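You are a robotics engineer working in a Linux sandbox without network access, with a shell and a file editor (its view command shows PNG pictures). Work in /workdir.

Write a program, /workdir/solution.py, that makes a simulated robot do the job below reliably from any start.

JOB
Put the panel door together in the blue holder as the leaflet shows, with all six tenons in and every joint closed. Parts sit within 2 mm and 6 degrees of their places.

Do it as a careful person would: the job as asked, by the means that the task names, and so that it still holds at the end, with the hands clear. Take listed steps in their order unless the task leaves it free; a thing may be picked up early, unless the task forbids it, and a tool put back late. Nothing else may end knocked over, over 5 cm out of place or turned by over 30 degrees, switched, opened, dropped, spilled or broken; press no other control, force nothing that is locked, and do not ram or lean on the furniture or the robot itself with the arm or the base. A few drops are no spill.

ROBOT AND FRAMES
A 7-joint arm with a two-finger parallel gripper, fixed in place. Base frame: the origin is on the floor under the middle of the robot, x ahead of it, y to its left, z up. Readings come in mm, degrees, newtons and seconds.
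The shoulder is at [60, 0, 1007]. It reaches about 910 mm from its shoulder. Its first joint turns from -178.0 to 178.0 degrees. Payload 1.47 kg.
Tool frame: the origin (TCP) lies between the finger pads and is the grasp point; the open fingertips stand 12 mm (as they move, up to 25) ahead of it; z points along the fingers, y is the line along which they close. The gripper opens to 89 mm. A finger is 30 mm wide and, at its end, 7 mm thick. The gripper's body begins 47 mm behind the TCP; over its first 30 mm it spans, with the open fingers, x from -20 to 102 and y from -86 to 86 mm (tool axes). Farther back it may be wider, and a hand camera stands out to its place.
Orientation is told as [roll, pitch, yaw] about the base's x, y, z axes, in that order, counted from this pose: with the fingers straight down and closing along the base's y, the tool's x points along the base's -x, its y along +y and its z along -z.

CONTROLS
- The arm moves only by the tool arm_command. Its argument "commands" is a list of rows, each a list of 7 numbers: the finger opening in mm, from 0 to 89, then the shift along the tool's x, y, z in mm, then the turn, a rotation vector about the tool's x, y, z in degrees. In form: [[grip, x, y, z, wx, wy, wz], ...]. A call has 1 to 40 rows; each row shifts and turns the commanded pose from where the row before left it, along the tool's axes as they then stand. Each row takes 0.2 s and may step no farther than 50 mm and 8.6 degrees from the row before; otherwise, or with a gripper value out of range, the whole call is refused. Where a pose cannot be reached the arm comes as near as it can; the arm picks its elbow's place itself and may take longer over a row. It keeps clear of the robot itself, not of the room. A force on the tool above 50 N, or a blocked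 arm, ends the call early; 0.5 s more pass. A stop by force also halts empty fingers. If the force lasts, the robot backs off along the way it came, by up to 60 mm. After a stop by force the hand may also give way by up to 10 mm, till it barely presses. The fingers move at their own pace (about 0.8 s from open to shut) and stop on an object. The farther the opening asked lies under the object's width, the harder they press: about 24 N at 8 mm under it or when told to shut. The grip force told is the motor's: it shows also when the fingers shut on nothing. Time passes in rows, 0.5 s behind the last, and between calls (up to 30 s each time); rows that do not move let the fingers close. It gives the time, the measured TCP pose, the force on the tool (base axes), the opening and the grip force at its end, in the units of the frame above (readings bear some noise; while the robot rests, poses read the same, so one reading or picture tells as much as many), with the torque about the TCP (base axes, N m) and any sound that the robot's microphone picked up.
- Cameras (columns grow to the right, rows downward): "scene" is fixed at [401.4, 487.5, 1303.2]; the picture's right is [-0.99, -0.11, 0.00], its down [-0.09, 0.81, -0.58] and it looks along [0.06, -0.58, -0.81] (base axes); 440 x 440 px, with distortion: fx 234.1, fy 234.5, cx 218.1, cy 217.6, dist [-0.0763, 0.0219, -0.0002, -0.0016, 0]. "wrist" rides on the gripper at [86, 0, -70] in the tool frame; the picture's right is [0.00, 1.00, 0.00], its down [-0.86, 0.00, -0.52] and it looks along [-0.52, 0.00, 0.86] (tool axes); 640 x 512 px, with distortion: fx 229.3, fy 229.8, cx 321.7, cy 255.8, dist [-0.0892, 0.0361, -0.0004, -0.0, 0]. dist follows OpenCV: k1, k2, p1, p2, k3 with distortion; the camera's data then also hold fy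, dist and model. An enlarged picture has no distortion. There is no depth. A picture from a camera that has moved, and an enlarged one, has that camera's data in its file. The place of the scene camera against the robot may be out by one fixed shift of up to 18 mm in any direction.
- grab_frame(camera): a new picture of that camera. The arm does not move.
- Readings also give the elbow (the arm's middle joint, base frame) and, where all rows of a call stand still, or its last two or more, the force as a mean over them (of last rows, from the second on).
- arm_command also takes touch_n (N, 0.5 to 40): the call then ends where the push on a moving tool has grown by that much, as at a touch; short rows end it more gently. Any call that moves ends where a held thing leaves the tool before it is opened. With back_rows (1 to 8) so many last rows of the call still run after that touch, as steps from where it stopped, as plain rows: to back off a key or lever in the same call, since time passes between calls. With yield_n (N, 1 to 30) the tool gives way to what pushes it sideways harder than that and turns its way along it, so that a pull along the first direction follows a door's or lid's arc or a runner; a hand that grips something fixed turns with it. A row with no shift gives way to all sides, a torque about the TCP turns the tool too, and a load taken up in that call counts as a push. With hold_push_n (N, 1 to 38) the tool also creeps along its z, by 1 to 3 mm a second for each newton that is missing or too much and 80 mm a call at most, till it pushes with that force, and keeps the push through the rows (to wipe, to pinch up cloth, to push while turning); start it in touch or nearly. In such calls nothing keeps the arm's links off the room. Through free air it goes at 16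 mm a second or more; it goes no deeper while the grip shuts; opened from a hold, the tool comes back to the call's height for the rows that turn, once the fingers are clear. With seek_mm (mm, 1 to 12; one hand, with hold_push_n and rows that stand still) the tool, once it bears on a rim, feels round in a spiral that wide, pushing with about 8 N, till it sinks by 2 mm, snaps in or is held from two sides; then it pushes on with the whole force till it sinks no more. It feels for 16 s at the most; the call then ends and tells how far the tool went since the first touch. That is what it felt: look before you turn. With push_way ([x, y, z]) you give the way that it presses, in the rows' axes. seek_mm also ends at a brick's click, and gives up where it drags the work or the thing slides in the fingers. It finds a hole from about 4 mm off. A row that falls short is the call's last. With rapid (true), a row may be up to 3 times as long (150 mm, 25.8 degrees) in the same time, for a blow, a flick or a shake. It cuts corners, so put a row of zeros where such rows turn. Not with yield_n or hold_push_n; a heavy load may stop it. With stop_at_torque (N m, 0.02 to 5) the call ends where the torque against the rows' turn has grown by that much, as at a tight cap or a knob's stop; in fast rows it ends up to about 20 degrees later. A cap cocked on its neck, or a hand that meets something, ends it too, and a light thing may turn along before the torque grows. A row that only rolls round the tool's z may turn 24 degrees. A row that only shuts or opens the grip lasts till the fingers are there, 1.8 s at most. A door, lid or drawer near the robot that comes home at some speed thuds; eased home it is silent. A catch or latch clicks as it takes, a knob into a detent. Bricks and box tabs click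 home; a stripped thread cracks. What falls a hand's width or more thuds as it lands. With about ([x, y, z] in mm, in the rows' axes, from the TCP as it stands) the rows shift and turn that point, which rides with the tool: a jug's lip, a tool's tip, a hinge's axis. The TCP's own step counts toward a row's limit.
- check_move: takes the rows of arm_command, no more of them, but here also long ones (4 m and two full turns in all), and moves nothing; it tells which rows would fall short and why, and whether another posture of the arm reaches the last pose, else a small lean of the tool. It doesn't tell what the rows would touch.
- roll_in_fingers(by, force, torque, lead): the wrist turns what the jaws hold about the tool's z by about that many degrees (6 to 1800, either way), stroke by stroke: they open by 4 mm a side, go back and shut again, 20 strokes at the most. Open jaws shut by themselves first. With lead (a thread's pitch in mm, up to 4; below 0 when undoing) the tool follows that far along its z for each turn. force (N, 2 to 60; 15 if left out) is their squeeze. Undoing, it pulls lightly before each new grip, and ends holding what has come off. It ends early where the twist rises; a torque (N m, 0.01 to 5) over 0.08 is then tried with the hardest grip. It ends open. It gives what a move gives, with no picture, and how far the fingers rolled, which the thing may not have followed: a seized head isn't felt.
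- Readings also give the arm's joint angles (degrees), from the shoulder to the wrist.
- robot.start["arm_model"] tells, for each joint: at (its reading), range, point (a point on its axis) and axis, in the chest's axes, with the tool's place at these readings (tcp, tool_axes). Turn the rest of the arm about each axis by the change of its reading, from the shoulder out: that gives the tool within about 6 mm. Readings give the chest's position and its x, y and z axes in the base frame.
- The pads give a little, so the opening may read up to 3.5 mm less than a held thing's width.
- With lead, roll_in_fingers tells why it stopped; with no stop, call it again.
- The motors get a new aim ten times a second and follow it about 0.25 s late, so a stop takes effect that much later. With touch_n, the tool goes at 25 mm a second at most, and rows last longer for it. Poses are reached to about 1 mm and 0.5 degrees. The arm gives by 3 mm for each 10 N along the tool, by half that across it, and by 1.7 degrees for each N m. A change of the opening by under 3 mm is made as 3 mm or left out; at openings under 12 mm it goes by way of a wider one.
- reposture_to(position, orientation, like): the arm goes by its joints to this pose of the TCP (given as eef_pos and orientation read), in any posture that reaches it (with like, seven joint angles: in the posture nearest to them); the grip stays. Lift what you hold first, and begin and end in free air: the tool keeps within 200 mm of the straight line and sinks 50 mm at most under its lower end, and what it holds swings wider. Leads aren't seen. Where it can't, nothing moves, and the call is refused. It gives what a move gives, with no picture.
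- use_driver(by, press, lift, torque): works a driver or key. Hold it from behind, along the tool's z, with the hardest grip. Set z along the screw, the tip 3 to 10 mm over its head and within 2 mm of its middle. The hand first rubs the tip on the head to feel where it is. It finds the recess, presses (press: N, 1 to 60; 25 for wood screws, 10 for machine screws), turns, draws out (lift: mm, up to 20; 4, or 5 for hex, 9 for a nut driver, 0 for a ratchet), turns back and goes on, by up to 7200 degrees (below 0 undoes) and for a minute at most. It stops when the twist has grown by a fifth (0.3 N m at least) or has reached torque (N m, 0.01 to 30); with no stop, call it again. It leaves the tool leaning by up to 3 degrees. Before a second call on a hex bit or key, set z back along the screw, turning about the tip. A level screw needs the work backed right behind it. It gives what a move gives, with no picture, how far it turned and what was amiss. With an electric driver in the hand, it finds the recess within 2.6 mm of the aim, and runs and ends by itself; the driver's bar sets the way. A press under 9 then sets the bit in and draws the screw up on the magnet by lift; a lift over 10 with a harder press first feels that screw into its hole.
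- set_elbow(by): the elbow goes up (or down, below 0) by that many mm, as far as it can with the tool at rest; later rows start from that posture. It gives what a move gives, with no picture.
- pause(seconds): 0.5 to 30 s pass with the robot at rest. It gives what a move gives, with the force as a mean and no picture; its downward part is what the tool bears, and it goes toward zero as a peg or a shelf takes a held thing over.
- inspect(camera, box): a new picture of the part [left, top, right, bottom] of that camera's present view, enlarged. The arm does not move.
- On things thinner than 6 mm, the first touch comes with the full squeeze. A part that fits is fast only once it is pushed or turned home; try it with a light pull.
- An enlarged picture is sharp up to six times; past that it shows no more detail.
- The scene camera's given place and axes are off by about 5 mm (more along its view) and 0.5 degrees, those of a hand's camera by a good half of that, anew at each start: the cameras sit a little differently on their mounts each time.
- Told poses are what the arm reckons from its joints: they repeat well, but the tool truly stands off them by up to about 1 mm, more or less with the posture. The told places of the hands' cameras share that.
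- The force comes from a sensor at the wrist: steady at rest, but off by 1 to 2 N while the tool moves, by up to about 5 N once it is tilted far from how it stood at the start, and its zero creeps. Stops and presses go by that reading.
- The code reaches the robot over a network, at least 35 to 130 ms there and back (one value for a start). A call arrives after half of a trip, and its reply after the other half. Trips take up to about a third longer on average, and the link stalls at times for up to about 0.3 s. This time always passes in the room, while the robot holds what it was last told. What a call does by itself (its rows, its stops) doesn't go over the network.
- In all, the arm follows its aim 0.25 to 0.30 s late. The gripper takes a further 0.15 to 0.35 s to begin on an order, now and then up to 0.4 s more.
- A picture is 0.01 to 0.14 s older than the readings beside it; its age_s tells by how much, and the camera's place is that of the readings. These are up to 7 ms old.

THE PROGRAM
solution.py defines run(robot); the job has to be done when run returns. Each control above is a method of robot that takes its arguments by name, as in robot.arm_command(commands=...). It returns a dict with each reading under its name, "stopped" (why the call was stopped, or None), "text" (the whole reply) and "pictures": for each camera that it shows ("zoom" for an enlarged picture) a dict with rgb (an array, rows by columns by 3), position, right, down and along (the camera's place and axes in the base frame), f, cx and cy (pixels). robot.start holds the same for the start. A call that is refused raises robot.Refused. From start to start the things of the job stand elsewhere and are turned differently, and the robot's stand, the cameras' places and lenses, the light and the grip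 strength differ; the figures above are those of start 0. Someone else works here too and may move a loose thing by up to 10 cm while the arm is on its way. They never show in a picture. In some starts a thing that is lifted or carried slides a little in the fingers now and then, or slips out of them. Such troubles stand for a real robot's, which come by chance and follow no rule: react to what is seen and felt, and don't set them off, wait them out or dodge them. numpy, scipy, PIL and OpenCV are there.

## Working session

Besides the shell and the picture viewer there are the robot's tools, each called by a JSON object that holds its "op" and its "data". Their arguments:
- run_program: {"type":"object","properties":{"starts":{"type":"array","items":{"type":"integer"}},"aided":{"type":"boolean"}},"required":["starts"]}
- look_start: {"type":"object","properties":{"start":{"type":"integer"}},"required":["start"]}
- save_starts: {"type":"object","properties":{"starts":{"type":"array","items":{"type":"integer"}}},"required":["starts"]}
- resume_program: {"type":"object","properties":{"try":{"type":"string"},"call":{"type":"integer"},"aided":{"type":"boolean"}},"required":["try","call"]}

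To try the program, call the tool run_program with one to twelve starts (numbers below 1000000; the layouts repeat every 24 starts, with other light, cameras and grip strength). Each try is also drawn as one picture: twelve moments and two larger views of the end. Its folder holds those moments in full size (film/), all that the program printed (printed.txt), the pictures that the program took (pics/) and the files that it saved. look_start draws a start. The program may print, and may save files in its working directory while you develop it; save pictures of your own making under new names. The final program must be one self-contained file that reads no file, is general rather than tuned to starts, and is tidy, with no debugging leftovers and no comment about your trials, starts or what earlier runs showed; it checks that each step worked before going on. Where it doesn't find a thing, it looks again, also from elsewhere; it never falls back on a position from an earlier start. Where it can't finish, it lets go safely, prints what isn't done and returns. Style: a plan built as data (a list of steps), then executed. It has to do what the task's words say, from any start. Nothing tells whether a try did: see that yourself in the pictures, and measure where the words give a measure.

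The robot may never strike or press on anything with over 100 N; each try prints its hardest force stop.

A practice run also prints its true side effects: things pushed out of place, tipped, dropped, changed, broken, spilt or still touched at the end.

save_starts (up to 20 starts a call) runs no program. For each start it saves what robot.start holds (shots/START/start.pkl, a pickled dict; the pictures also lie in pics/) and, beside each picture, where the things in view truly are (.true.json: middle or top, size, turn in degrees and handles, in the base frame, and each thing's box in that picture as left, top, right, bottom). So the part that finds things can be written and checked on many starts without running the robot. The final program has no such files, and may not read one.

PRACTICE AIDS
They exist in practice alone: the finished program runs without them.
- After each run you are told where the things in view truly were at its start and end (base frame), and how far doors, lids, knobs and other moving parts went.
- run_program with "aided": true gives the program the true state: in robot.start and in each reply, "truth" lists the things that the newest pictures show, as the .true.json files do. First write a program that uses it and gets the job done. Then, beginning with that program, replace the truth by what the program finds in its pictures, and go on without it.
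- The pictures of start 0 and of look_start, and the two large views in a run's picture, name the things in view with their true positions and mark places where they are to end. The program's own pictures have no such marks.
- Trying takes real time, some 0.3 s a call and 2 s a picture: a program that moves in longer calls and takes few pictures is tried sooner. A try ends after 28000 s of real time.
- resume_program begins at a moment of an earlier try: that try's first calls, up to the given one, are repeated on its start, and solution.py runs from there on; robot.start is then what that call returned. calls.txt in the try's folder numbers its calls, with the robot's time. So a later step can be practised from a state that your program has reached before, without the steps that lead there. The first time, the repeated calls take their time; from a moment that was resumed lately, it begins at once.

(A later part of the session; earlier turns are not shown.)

```bash
cd /workdir; cat dev/p7_look.py
```

```text
# ---------------------------------------------------------------- looking

KIT = {STILE: 2, MIDDLE_RAIL: 1, END_RAIL: 2, PANEL: 2, TENON: 6}
RAILS = (MIDDLE_RAIL, END_RAIL)
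# Places over the table for wide views: x and y in the holder's frame, and the tool's outward lean.
STATIONS = [(300, -170, 15), (140, -100, 22), (-40, -110, 28), (-230, -70, 35), (-400, -130, 30), (-260, -250, 15)]
STATION_HEIGHT = 300.0


class Camera:
    """The wrist camera, with what has been learnt about its mount and its colours."""

    def __init__(self, arm):
        self.arm, self.mount, self.board_tint = arm, np.eye(4), (-0.05, -0.1)
        self.first = self.view(arm.robot.start["pictures"]["wrist"])

    def view(self, picture):
        return View(picture, self.arm.tool, self.arm.gap + 1, self)

    def wide(self):
        return self.view(self.arm.robot.grab_frame(camera="wrist")["pictures"]["wrist"])

    def zoom(self, points):
        """An enlarged view of as many of the points as the camera has before it."""
        size = np.array(self.first.rgb.shape[1::-1])
        pixels = np.clip(self.first.project(carry(self.first.tool @ inverse(self.arm.tool), points)), 0, size)
        half = size / 2 * np.clip(((np.ptp(pixels, axis=0) + 16) / size).max(), 1 / 6, 1)
        middle = np.clip((pixels.min(0) + pixels.max(0)) / 2, half, size - half)
        box = np.r_[middle - half, middle + half].round().astype(int).tolist()
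        return self.view(self.arm.robot.inspect(camera="wrist", box=box)["pictures"]["zoom"])

    def calibrate(self, holder, views):
        """Finds the mount's turn from the fixtures and its place from the open fingers; returns the holder's pose."""
        fit = fit_edges(FIXTURES, holder, views, (3, 3, 5, 0.2, 0.1, 0.4, 3, 3, 5, 0.3, 0.3, 0.3))
        self.mount = fit.mount @ self.mount
        fingers = self.zoom(carry(self.arm.tool, FINGERS.edges.reshape(-1, 3)))
        fingers.hand = Boxes()
        for spread in (2.5, 0.5):
            pads = fit_edges(FINGERS, fingers.tool, [fingers], [spread] * 3 + [0.01] * 3)
            held = 0.01 if pads.support > 0.85 else spread
            if pads.support > 0.85:
                self.mount = inverse(pads.pose) @ fingers.tool @ self.mount
            fit = fit_edges(FIXTURES, levelled(fit.pose), views,
                            [spread] * 3 + [0.1, 0.05, 0.3] + [held] * 3 + [0.3] * 3)
            self.mount = fit.mount @ self.mount
        if fit.support < 0.6:
            raise Setback("the holder is not clearly seen")
        bare = carry(fit.pose, [(x, y, BOARD_TOP) for x in range(-200, 200, 10) for y in (-60, 60, 85)])
        self.board_tint = np.median(np.concatenate(
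            [sample(tints(view), view.project(bare))[view.sees(bare, Boxes())] for view in views]), axis=0)
        return levelled(fit.pose)


def levelled(pose, limit=1.5):
    """The pose with one axis set truly upright, if it nearly is."""
    axis = pose[:3, np.argmax(np.abs(pose[2, :3]))]
    axis = axis * np.sign(axis[2])
    tilt = angle_between(axis, Z)
    turn = spin(unit(np.cross(axis, Z)) * tilt * (tilt < limit))
    return frame((turn @ pose)[:3, :3], pose[:3, 3])


def leeway(shape, length):
    """The spread of a pose that moves the shape's corners by about that length."""
    return np.r_[[length] * 3, np.degrees(0.7 * length / np.sqrt((shape.half ** 2).sum() - shape.half ** 2))]


def around(point, size):
    return point + CORNERS * size


@dataclass(eq=False)
class Part:
    shape: Shape
    pose: np.ndarray
    seat: object = None


class Workplace:
    """What is known about the things on the table, and the ways to learn it."""

    def __init__(self, arm):
        self.arm, self.camera, self.planner = arm, Camera(arm), Planner(arm.kinematics)
        self.holder = self.leaflet = None
        self.parts = []
        self.load = Boxes()

    def things(self, *without):
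        things = [(shape, self.holder) for shape in (HOLDER, RACKS, BOARD)]
        if self.leaflet is not None:
            things.append((LEAFLET, self.leaflet))
        return things + [(part.shape, part.pose) for part in self.parts if part not in without]

    def screens(self, *without):
        return sum((shape.solid.at(pose) for shape, pose in self.things(*without)), Boxes())

    def obstacles(self, *without):
        solids = [(shape.hull if shape in KIT else shape.solid).at(pose) for shape, pose in self.things(*without)]
        return sum(solids, FURNITURE.at(self.holder))

    def route_to(self, pose):
        carried = hand_boxes(self.arm.gap) + self.load
        if self.arm.opening > self.arm.gap + 3 or not len(self.load.poses):
            carried = carried + finger_boxes(self.arm.opening)
        return self.planner.route(self.arm.aim, pose, carried, self.obstacles())

    def travel(self, pose, path=None):
        path = path or self.route_to(pose)
        if path is None:
            raise Setback("there is no free way for the hand")
        if not self.arm.follow(path + [pose]):
            raise Setback(f"the arm was stopped on its way ({self.arm.stopped})")
        self.arm.resync()
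        self.arm.keep_elbow_up()

    def outlook(self, place, lean):
        """The tool over a place, leaning away from the robot, with its camera on the far side."""
        bearing = self.arm.kinematics.bearing(place)
        return self.planner.drawn_in(tool_pose(place, bearing + 180, carry(spin(Z * bearing), -Y * lean)[:2]))

    def stations(self):
        return [self.outlook(carry(self.holder, (x, y, STATION_HEIGHT)), lean) for x, y, lean in STATIONS]

    def wide_views(self):
        self.arm.opening = WIDE_OPEN
        stations, views = self.stations(), []
        if distance(self.arm.aim, stations[-1])[0] < distance(self.arm.aim, stations[0])[0]:
            stations.reverse()
        for station in stations:
            self.travel(station)
            views.append(self.camera.wide())
        return views

    def look_at(self, point, tool, size, height=110):
        """An enlarged view round a point, with the tool turned as given and as near as is safe."""
        for extra in range(0, 240, 20):
            pose = self.planner.drawn_in(shift(point - carry(tool, (0.4 * extra, 0, height + extra))) @ tool)
            if self.planner.room(pose, hand_boxes(self.arm.opening), self.obstacles()) > 15:
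                self.travel(pose)
                return self.camera.zoom(around(point, size))
        raise Setback("there is no room for a close look")

    def find_fixtures(self):
        """Finds the holder, the leaflet and the parts, and calibrates the camera on the way."""
        shoulder = self.arm.kinematics.shoulder
        self.arm.opening = WIDE_OPEN
        self.arm.move(raised(self.arm.aim, max(0, shoulder[2] + 85 - self.arm.aim[2, 3])))
        for radius, bearing in itertools.product((415, 330, 520), (8, 35, -20, 65, -50)):
            self.arm.reposture(self.outlook(shoulder + carry(spin(Z * bearing), (radius, 0, 85)), 15))
            self.holder = find_holder(self.camera.wide())
            if self.holder is not None:
                break
        else:
            raise Setback("the holder was not found")
        views = self.wide_views()
        self.holder = self.camera.calibrate(self.holder, views)
        self.parts = [Part(TENON, self.holder @ socket) for socket in TENON_SOCKETS]
        for slot in PANEL_SLOTS:
            fit = fit_edges(PANEL, self.holder @ slot, views, (2, 1.5, 0.3, 1.5, 0.2, 0.5), self.screens())
            if fit.support > 0.65:
                self.parts.append(Part(PANEL, fit.pose))
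        self.take_stock(views)

    def missing(self, *shapes):
        return sum(KIT[shape] for shape in shapes) - sum(part.shape in shapes for part in self.parts)

    def forget_moved(self, views):
        """Forgets the parts that the views show to be gone; tells whether there were any."""
        gone = []
        for part in self.parts:
            fill = Evidence(views, part.shape.colour, self.things(part)).fill(part.shape, part.pose)
            if fill is not None and fill < (-0.4 if part.shape is TENON else 0.1):
                gone.append(part)
        self.parts = [part for part in self.parts if part not in gone]
        return bool(gone)

    def take_stock(self, views):
        """Brings the list of parts up to date from wide views."""
        self.leaflet = next((pose for pose in (find_leaflet(views, self.holder), self.leaflet)
                             if pose is not None), None)
        self.forget_moved(views)
        found = []
        for shapes in ((STILE,), RAILS, (PANEL,), (TENON,)):
            for _ in range(self.missing(*shapes)):
                pose = self.search(shapes[0], views)
                if pose is not None:
                    found.append(Part(shapes[0], pose))
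                    self.parts.append(found[-1])
        for part in found:
            if part.shape is STILE:
                self.tell_sides(part, views)
            elif part.shape in RAILS:
                self.tell_grooves(part)

    def search(self, shape, views):
        """The pose of a part of that shape and colour that is not yet known, or None."""
        step = max(3.0, 0.7 * shape.half.min())
        top = TABLE_TOP + min(150, 2 * shape.half.max() + 45)
        points = carry(self.holder, np.mgrid[-460:520:step, -280:330:step, TABLE_TOP + 2:top:step].reshape(3, -1).T)
        evidence = Evidence(views, shape.colour, self.things())
        plain = shape if shape.colour == "pale" else shape.only(blocks(centred(shape.half)), shape.hull)
        fits = [fit_edges(plain, pose, views, leeway(shape, 2), evidence.solid)
                for pose in evidence.search(shape, points, self.holder[2, 3] + TABLE_TOP)]
        fits = [fit for fit in fits if (evidence.fill(shape, fit.pose) or 0) > (0.1 if shape is TENON else 0.45)]
        best = max(fits, key=lambda fit: fit.support * evidence.cover(shape, fit.pose[None])[0][0], default=None)
        return levelled(best.pose) if best and best.support > 0.6 else None

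    def tell_sides(self, stile, views):
        """Turns a stile's pose so that its mortises are where the views show them."""
        def merit(pose):
            seen, shown = edge_votes(STILE, STILE_SLOTS, pose, views, screens)
            return 2 * shown - seen

        screens = self.screens(stile)
        pose = max((stile.pose, stile.pose @ spin(X * 180)), key=merit)
        stile.pose = levelled(fit_edges(STILE, pose, views, leeway(STILE, 1) * (4, 1, 1, 1, 1, 1), screens).pose)

    def tell_grooves(self, rail):
        """Looks at a rail's end until it is clear which of its sides are grooved."""
        def slant(station):
            sight = unit(carry(station, CAMERA_PLACE) - rail.pose[:3, 3])
            return -abs(sight @ rail.pose[:3, 2])

        screens, views = self.screens(rail), []
        for station in sorted(self.stations(), key=slant):
            self.travel(station)
            views.append(self.camera.zoom(rail.shape.hull.at(rail.pose).corners()))
            rail.pose = levelled(fit_edges(MIDDLE_RAIL, rail.pose, views, leeway(MIDDLE_RAIL, 1), screens).pose)
            sides = [rail.pose, rail.pose @ spin(Z * 180)]
            seen, shown = np.transpose([edge_votes(MIDDLE_RAIL, RAIL_GROOVE, side, views, screens) for side in sides])
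            shares = shown / np.maximum(seen, 1)
            if len(views) > 1 and seen.min() >= 10 and np.abs(shares - 0.45).min() > 0.2 and shares.max() > 0.45:
                break
        rail.shape = MIDDLE_RAIL if shares.min() > 0.45 else END_RAIL
        rail.pose = sides[np.argmax(shares)]
```

```bash
cd /workdir; cat dev/p8_job.py; cat dev/debug.py; cat dev/build.sh
```

```text
# ---------------------------------------------------------------- the plan

@dataclass(eq=False)
class Seat:
    """Where a part belongs in the holder's frame, how deep it slides in, and where it enters."""
    shape: Shape
    pose: np.ndarray
    depth: float
    mouths: list


@dataclass
class Step:
    title: str
    seats: list


JOINTS = (-JOINT_SPACING, 0, JOINT_SPACING)
PLAN = [
    Step("lower stile into the holder",
         [Seat(STILE, shift(0, 0, 20), 17.5, [(x, 0, 12) for x in (-150, 150)])]),
    Step("three tenons into the lower stile",
         [Seat(TENON, shift(x, 0, 39.5), 18.5, [(x, 0, 40)]) for x in JOINTS]),
    Step("three rails onto the tenons, grooves inward",
         [Seat(END_RAIL if x else MIDDLE_RAIL, shift(x, 0, 102.5) @ spin(Z * 180 * (x > 0)), 17.5, [(x, 0, 48)])
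          for x in JOINTS]),
    Step("two panels down the grooves",
         [Seat(PANEL, shift(x, 0, 101.5), 132.5, [(x + side, 0, 165) for side in (-70, 70)]) for x in (-75, 75)]),
    Step("three tenons into the rails",
         [Seat(TENON, shift(x, 0, 164.5), 18.5, [(x, 0, 165)]) for x in JOINTS]),
    Step("upper stile onto the tenons",
         [Seat(STILE, shift(0, 0, 185) @ spin(X * 180), 17.5, [(x, 0, 172) for x in (-150, 150)])]),
]


# ---------------------------------------------------------------- doing the job

HOVER = 14.0
SEATING_TOLERANCE = 2.0
# Sideways shifts of the aim, along and through the door, for one attempt after another.
PROBES = [(0, 0), (0, 0), (1.2, 0), (-1.2, 0), (0, 0.9), (0, -0.9), (2.4, 0), (-2.4, 0), (0, 1.8), (0, -1.8)]
MOST_SETBACKS = 6


class Joiner:
    """Carries out the plan, one part after another."""

    def __init__(self, robot):
        self.arm = Arm(robot)
        self.place = Workplace(self.arm)
        self.camera, self.planner = self.place.camera, self.place.planner
        self.held = self.grasp = self.grip = None

    def open_seats(self, step):
        return [seat for seat in step.seats if all(part.seat is not seat for part in self.place.parts)]

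    def loose(self):
        return [part for part in self.place.parts if part.seat is None]

    def fitting(self, shape, pose, seat, obstacles):
        """The best transfer of a part to a seat, or None."""
        if seat.shape is not shape:
            return None
        return self.planner.transfer(shape, pose, [self.place.holder @ seat.pose], seat.depth + HOVER, obstacles)

    def parking(self, part, seats):
        """A transfer to a free spot of the board from where the part can go to one of the seats, if any are given."""
        shape, holder = part.shape, self.place.holder
        obstacles = self.place.obstacles(part)
        standing = Boxes(*(values[obstacles.corners()[:, 2].reshape(-1, 8).max(1) > holder[2, 3] - 5]
                           for values in (obstacles.poses, obstacles.halves)))
        for resting in RESTING:
            poses = [holder @ shift(x, y, BOARD_TOP + np.abs(resting[2, :3]) @ shape.half) @ spin(Z * yaw) @ resting
                     for x in range(-360, 361, 40) for y in range(-200, 81, 20) for yaw in (0, 90)]
            rooms = [shape.hull.at(pose).clearance(standing + shape.hull.at(part.pose), 45)
                     - np.linalg.norm(pose[:2, 3] - self.arm.kinematics.shoulder[:2]) / 100 for pose in poses]
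            for index in np.argsort(rooms)[::-1][:12:2]:
                turns = (0, 45, 90, 135, 180, 225, 270, 315) if resting is RESTING[0] else (0, 180)
                goals = [frame((spin(Z * turn) @ poses[index])[:3, :3], poses[index][:3, 3]) for turn in turns]
                goals = [goal for goal in goals if shape.hull.at(goal).clearance(standing) > 8]
                transfer = goals and self.planner.transfer(shape, part.pose, goals, HOVER, obstacles)
                if transfer and (not seats or any(self.fitting(shape, transfer.goal, seat, obstacles) for seat in seats)):
                    return transfer
        return None

    def advance(self, seats):
        """Fits one part into one of the seats, or moves a part so that this becomes possible."""
        parts = [part for part in self.loose() if any(seat.shape is part.shape for seat in seats)]
        if not parts:
            raise Setback(f"no {seats[0].shape.name} is in sight")
        transfers = [[self.fitting(part.shape, part.pose, seat, self.place.obstacles(part)) for seat in seats]
                     for part in parts]
        costs = np.array([[transfer.cost if transfer else np.inf for transfer in row] for row in transfers])
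        # Awkward seats and awkward parts go first, while there is most room; spare parts may wait.
        pairs = [(column.argmin(), j) for j, column in enumerate(costs.T)]
        if len(parts) <= len(seats) or np.isinf(costs).all():
            pairs += [(i, row.argmin()) for i, row in enumerate(costs)]
        tried = []
        for i, j in sorted(pairs, key=lambda pair: -costs[pair]):
            if transfers[i][j]:
                return self.fit_part(parts[i], transfers[i][j], seats[j])
            if np.isinf(costs[i]).all() and i not in tried:
                tried.append(i)
                if transfer := self.parking(parts[i], seats):
                    return self.park(parts[i], transfer)
        for part, other, seat in itertools.product(parts, self.loose(), seats):
            if other is not part and self.fitting(part.shape, part.pose, seat, self.place.obstacles(part, other)):
                if transfer := self.parking(other, ()):
                    return self.park(other, transfer)
        raise Setback(f"no {parts[0].shape.name} can be taken as it lies")

    def fit_part(self, part, transfer, seat):
        self.arm.opening = transfer.grasp.opening
        correction = self.measure_seat(seat, transfer.tool)
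        goal = correction @ transfer.goal
        self.pick(part, transfer.grasp)
        self.insert(goal, seat)
        self.release(goal, seat)

    def park(self, part, transfer):
        self.pick(part, transfer.grasp)
        self.hover_over(transfer.goal, 0)
        self.lower(transfer.goal, 4)
        self.release(transfer.goal, None)

    def measure_seat(self, seat, tool):
        """Looks at what is to take a part; returns how it stands off the drawing."""
        holder = self.place.holder
        hosts = [part for part in self.place.parts if part.seat and part.shape.hull.at(part.seat.pose).clearance(
            seat.shape.hull.at(seat.pose)) < 1]
        host = assembly([(part.shape, part.seat.pose) for part in hosts] or [(HOLDER, np.eye(4))])
        mouths = sorted(carry(holder, seat.mouths), key=lambda mouth: np.linalg.norm(mouth - self.arm.aim[:3, 3]))
        # Seen from as far as the held part's end will be, errors of the camera's mount cancel out.
        height = np.linalg.norm(raised(tool, seat.depth + HOVER)[:3, 3] - np.mean(mouths, 0))
        views = [self.place.look_at(mouth, tool, (28, 28, 10), height) for mouth in mouths]
        screens = sum((part.shape.solid.at(part.pose) for part in self.place.parts if part not in hosts), Boxes())
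        fit = fit_edges(host, holder, views, (1.2, 1.2, 0.25, 0.1, 0.05, 0.4), screens,
                        frame(holder[:3, :3], np.mean(mouths, 0)))
        if fit.support < 0.6:
            raise Setback("the place for the next part is not as it should be")
        return fit.pose @ inverse(holder)

    def examine(self, part, grasp):
        """Measures a part closely, ending with the hand before it."""
        tool = part.pose @ grasp.tool
        spots = [(x, 0, 0) for x in (-150, 150)] if part.shape is STILE else [grasp.contact]
        spots = sorted(carry(part.pose, spots), key=lambda spot: np.linalg.norm(spot - self.arm.aim[:3, 3]))
        size = min(part.shape.half.max() + 6, 45)
        views = [self.place.look_at(spot, tool, size, 90) for spot in spots]
        if self.place.forget_moved([self.camera.wide()]):
            raise Setback("a part has been moved")
        self.place.travel(backed(tool))
        views.append(self.camera.zoom(around(carry(part.pose, grasp.contact), size)))
        screens = self.place.screens(part)
        fit = fit_edges(part.shape, part.pose, views, leeway(part.shape, 1.2), screens)
        last = fit_edges(part.shape, fit.pose, views[-1:], leeway(part.shape, 0.2), screens)
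        if min(fit.support, last.support) < 0.6:
            self.place.parts.remove(part)
            raise Setback(f"the {part.shape.name} is not where it was")
        part.pose = levelled(fit.pose, 1.0)

    def pick(self, part, grasp):
        self.arm.opening = grasp.opening
        self.examine(part, grasp)
        tool = part.pose @ grasp.tool
        self.place.parts.remove(part)
        self.arm.move(backed(tool, STAND_OFF - 8))
        if self.arm.move(tool, 10, touch_n=6):
            self.arm.set_fingers(0)
        if abs(self.arm.gap - grasp.width) > 3:
            self.let_go(grasp.opening)
            raise Setback(f"the {part.shape.name} was missed")
        # The pads centre the part and square it; along them it stays as it stood.
        slide = difference(self.arm.tool, tool) * (1, 0, 1, 0, 1, 0)
        self.held, self.grasp, self.grip = part, grasp, nudge(slide) @ inverse(grasp.tool)
        self.arm.move(raised(self.arm.aim, LIFT), 10, touch_n=15)
        self.place.load = part.shape.hull.at(self.grip)
        self.check_grip()

    def check_grip(self):
        if self.arm.gap < self.grasp.width - 3:
            name = self.held.shape.name
            self.held, self.place.load = None, Boxes()
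            raise Setback(f"the {name} slipped out of the fingers")

    def measure_grip(self):
        """Finds how the part sits in the fingers."""
        self.check_grip()
        shape, pose = self.held.shape, self.arm.tool @ self.grip
        contact = frame(self.arm.tool[:3, :3], carry(pose, self.grasp.contact))
        corners = shape.hull.at(pose).corners()
        view = self.camera.zoom(np.r_[contact[None, :3, 3], np.clip(
            corners, contact[:3, 3] - (70, 70, 140), contact[:3, 3] + 70)])
        fits = [fit_edges(shape, pose, [view], spread, axes=contact)
                for spread in ((0.6, 0.2, 0.4, 0.3, 0.6, 0.2), (3, 0.3, 3, 0.4, 4, 0.3))]
        fit = fits[int(fits[1].support > fits[0].support + 0.06)]
        if fit.support > 0.5:
            self.grip = inverse(view.tool) @ fit.pose
            self.place.load = shape.hull.at(self.grip)

    def hover_over(self, goal, depth):
        self.place.travel(raised(goal, depth + HOVER) @ inverse(self.grip))
        self.measure_grip()

    def lower(self, goal, force):
        """Lowers the held part towards its goal till it bears; returns how far it stays above."""
        above = (self.arm.tool @ self.grip - goal)[2, 3]
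        self.arm.move(raised(self.arm.aim, -above - 2 - force / 2), 3, touch_n=force)
        self.check_grip()
        return (self.arm.tool @ self.grip - goal)[2, 3]

    def insert(self, goal, seat):
        """Slides the held part home, feeling about if it meets the rim."""
        self.hover_over(goal, seat.depth)
        for probe in PROBES:
            aim = shift(self.place.holder[:3, :2] @ probe) @ goal
            self.arm.settle_at(raised(aim, seat.depth + 3) @ inverse(self.grip), carry(self.place.holder, seat.mouths))
            if self.lower(goal, 12) < SEATING_TOLERANCE:
                return
            self.arm.move(raised(aim, seat.depth + 8) @ inverse(self.grip), 10)
            self.arm.resync()
            self.measure_grip()
        raise Setback(f"the {self.held.shape.name} does not go in")

    def let_go(self, opening):
        self.arm.set_fingers(opening)
        self.held, self.place.load = None, Boxes()
        self.arm.move(backed(self.arm.aim), 15)

    def release(self, goal, seat):
        """Lets go of the part and checks that it stays where it was put."""
        part = self.held
        self.let_go(self.grasp.opening)
        view = self.camera.zoom(around(carry(goal, self.grasp.contact), 40))
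        fit = fit_edges(part.shape, goal, [view], leeway(part.shape, 0.8), self.place.screens())
        if fit.support < 0.5:
            raise Setback(f"the {part.shape.name} did not stay in place")
        self.place.parts.append(Part(part.shape, goal if seat else levelled(fit.pose), seat))

    def put_down(self):
        """Frees the hand after a setback."""
        if self.held and self.arm.gap < self.grasp.width - 3:
            self.held, self.place.load = None, Boxes()
        if self.held:
            self.held.pose = self.arm.tool @ self.grip
            self.let_go(self.grasp.opening)

    def work(self):
        """Does the steps in their order, taking stock anew after each setback; returns those not done."""
        setbacks, stale = 0, True
        while setbacks <= MOST_SETBACKS:
            try:
                self.put_down()
                if self.place.holder is None:
                    self.place.find_fixtures()
                elif stale:
                    self.place.take_stock(self.place.wide_views())
                stale = False
                seats = next(filter(None, map(self.open_seats, PLAN)), None)
                if not seats:
                    break
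                self.advance(seats)
            except (Setback, self.arm.robot.Refused) as setback:
                print(f"Setback: {setback}.")
                setbacks, stale = setbacks + 1, True
        self.place.travel(self.place.stations()[-1])
        return [step for step in PLAN if self.open_seats(step)]


def run(robot):
    undone = Joiner(robot).work()
    for step in undone:
        print(f"Not done: {step.title}.")
    if not undone:
        print("The door is put together.")


# ======== development harness (not part of the final program)
import pickle, time, sys, traceback
np.set_printoptions(precision=2, suppress=True, linewidth=200)
_LOG = []; _FITS = []; _N = [0, 0.0]; _TRUTH = {}; _PIC = {}
def _log(*a):
    line = '%03d %5.0f ' % tuple(_N) + ' '.join(str(x) for x in a)
    with open('log.txt', 'a') as f: f.write(line + '\n')
_SEEN = []; _JOB = []
def _watch(out):
    held = _JOB and _JOB[0].held
    for t in out['truth']:
        c = np.array(t['centre'], float)
        if not any(w in t['name'] for w in ('rail', 'stile', 'tenon', 'panel', 'leaflet', 'holder', 'board')): continue
        if held and held.shape.name in t['name'] and np.linalg.norm(c - (_JOB[0].arm.tool @ _JOB[0].grip)[:3, 3]) < 4: continue
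        if not any(n == t['name'] and np.linalg.norm(c - p) < 2.5 for n, p in _SEEN):
            _SEEN.append((t['name'], c))
            if _N[0] > 20: _log('TRUTH', t['name'], c, {k: v for k, v in t.items() if 'turn' in k or 'tilt' in k or 'yaw' in k})
_ji = Joiner.__init__
def _jinit(s, r): _ji(s, r); _JOB.append(s)
Joiner.__init__ = _jinit
class _Robot:
    def __init__(s, r):
        s._r = r; s.start = r.start; s.Refused = r.Refused
        if r.start.get('truth'): _watch(r.start)
    def __getattr__(s, name):
        def call(**k):
            _N[0] += 1
            try: out = getattr(s._r, name)(**k)
            except s.Refused as e:
                _log('REFUSED', name, e); raise
            _N[1] = out.get('clock', _N[1])
            for p in (out.get('pictures') or {}).values(): p['call'] = _N[0]
            if out.get('truth'): _watch(out)
            if name in ('set_elbow',): _log(name, k, out['joint angles'])
            if out.get('stopped'): _log('  stop:', out['stopped'][:150].replace('the force on the tool changed by as much as was asked; the commanded pose now lies on the row\'s line, as far along as the tool got', 'touch'), np.array(out['force']), 'gap', out['finger_gap'])
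            for w in ('thud', 'click', 'sound', 'crack'):
                if w in out['text'] and name != 'inspect': _log('  SOUND', [l for l in out['text'].split('\n') if w in l][:1]); break
            return out
        return call
_vi = View.__init__
def _vinit(s, picture, tool, opening, camera):
    _vi(s, picture, tool, opening, camera); s.meta = {k: v for k, v in picture.items() if k != 'rgb'}; s.opening = opening
View.__init__ = _vinit
_fe = fit_edges
def fit_edges(shape, pose, views, spread, screens=Boxes(), axes=None):
    f = _fe(shape, pose, views, spread, screens, axes); who = sys._getframe(1).f_code.co_name
    if who == '<listcomp>': who = sys._getframe(2).f_code.co_name
    a = pose if axes is None else axes
    d = difference(a, f.pose @ inverse(pose) @ a)
    if who not in ('find_holder', 'find_leaflet', 'search'):
        _log('  fit', who, shape.name, [v.meta.get('call') for v in views][-3:], d, 'sup %.2f n %d' % (f.support, f.points))
    _FITS.append(dict(who=who, name=shape.name, edges=shape.edges, solid=(shape.solid.poses, shape.solid.halves), pose=pose, spread=spread, axes=axes,
                      screens=(screens.poses, screens.halves), views=[(v.meta, v.tool, v.opening) for v in views], mount=views[0].camera.mount,
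                      tint=views[0].camera.board_tint, result=f.pose, support=f.support, n=_N[0]))
    return f
def _wrap(cls, name, after):
    g = getattr(cls, name)
    def h(s, *a, **k):
        r = g(s, *a, **k); after(s, r, *a, **k); return r
    setattr(cls, name, h)
def _before(cls, name, fn):
    g = getattr(cls, name)
    def h(s, *a, **k):
        fn(s, *a, **k); return g(s, *a, **k)
    setattr(cls, name, h)
def _pp(p): return '%s@%s yaw%.0f tilt%.1f' % (p.shape.name, p.pose[:3, 3].round(1), heading(p.pose[:3, 0]), angle_between(p.pose[:3, 2], Z))
_before(Joiner, 'fit_part', lambda s, p, t, seat: _log('FIT', _pp(p), '->', seat.pose[:3, 3], 'w%d lean %.0f/%.0f cost %.1f' % (t.grasp.width, lean_of(p.pose @ t.grasp.tool), lean_of(t.tool), t.cost), t.grasp.contact))
_before(Joiner, 'park', lambda s, p, t: _log('PARK', _pp(p), '->', t.goal[:3, 3], 'w%d lean %.0f/%.0f cost %.1f' % (t.grasp.width, lean_of(p.pose @ t.grasp.tool), lean_of(t.tool), t.cost)))
_wrap(Joiner, 'lower', lambda s, r, goal, force: _log('  lower: above %.2f' % r, 'off', (s.arm.tool @ s.grip - goal)[:2, 3], 'F', s.arm.force))
_wrap(Joiner, 'pick', lambda s, r, p, g: _log('  picked gap', s.arm.gap, 'F', s.arm.force, 'q', s.arm.joints.round()))
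_wrap(Arm, 'settle_at', lambda s, r, p, m: _log('  settled', (s.tool - p)[:3, 3], difference(p, s.tool)[3:]))
_wrap(Workplace, 'take_stock', lambda s, r, v: _log('STOCK', s.holder[:3, 3], s.leaflet is not None, [_pp(p) for p in s.parts if p.seat is None and (p.shape is not TENON or p.pose[2, 2] < 0.99)], len(s.parts)))
_ev = edge_votes
def edge_votes(*a):
    r = _ev(*a); _log('  votes', r); return r
_fi = Evidence.fill
def _fill(s, shape, pose):
    r = _fi(s, shape, pose)
    if r is not None and r < 0.3 and sys._getframe(1).f_code.co_name == 'forget_moved': _log('  fill', shape.name, pose[:3, 3].round(), round(r, 2))
    return r
Evidence.fill = _fill
_si = Setback.__init__
def _sinit(s, *a): _log('SETBACK', *a); _si(s, *a)
Setback.__init__ = _sinit
_run = run
def run(robot):
    t0 = time.time()
    try: _run(_Robot(robot))
    except Exception:
        _log(traceback.format_exc()); print(traceback.format_exc()[-600:])
    pickle.dump(_FITS, open('fits.pkl', 'wb')); _log('END real %.0f cpu %.0f' % (time.time() - t0, time.process_time()))
#!/bin/bash
cd /workdir/dev; cat p[0-9]_*.py > ../solution.py
if [ "$1" != final ]; then cat debug.py >> ../solution.py; fi
python -m pyflakes ../solution.py 2>/dev/null | head; python -m py_compile ../solution.py && wc -l ../solution.py
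```

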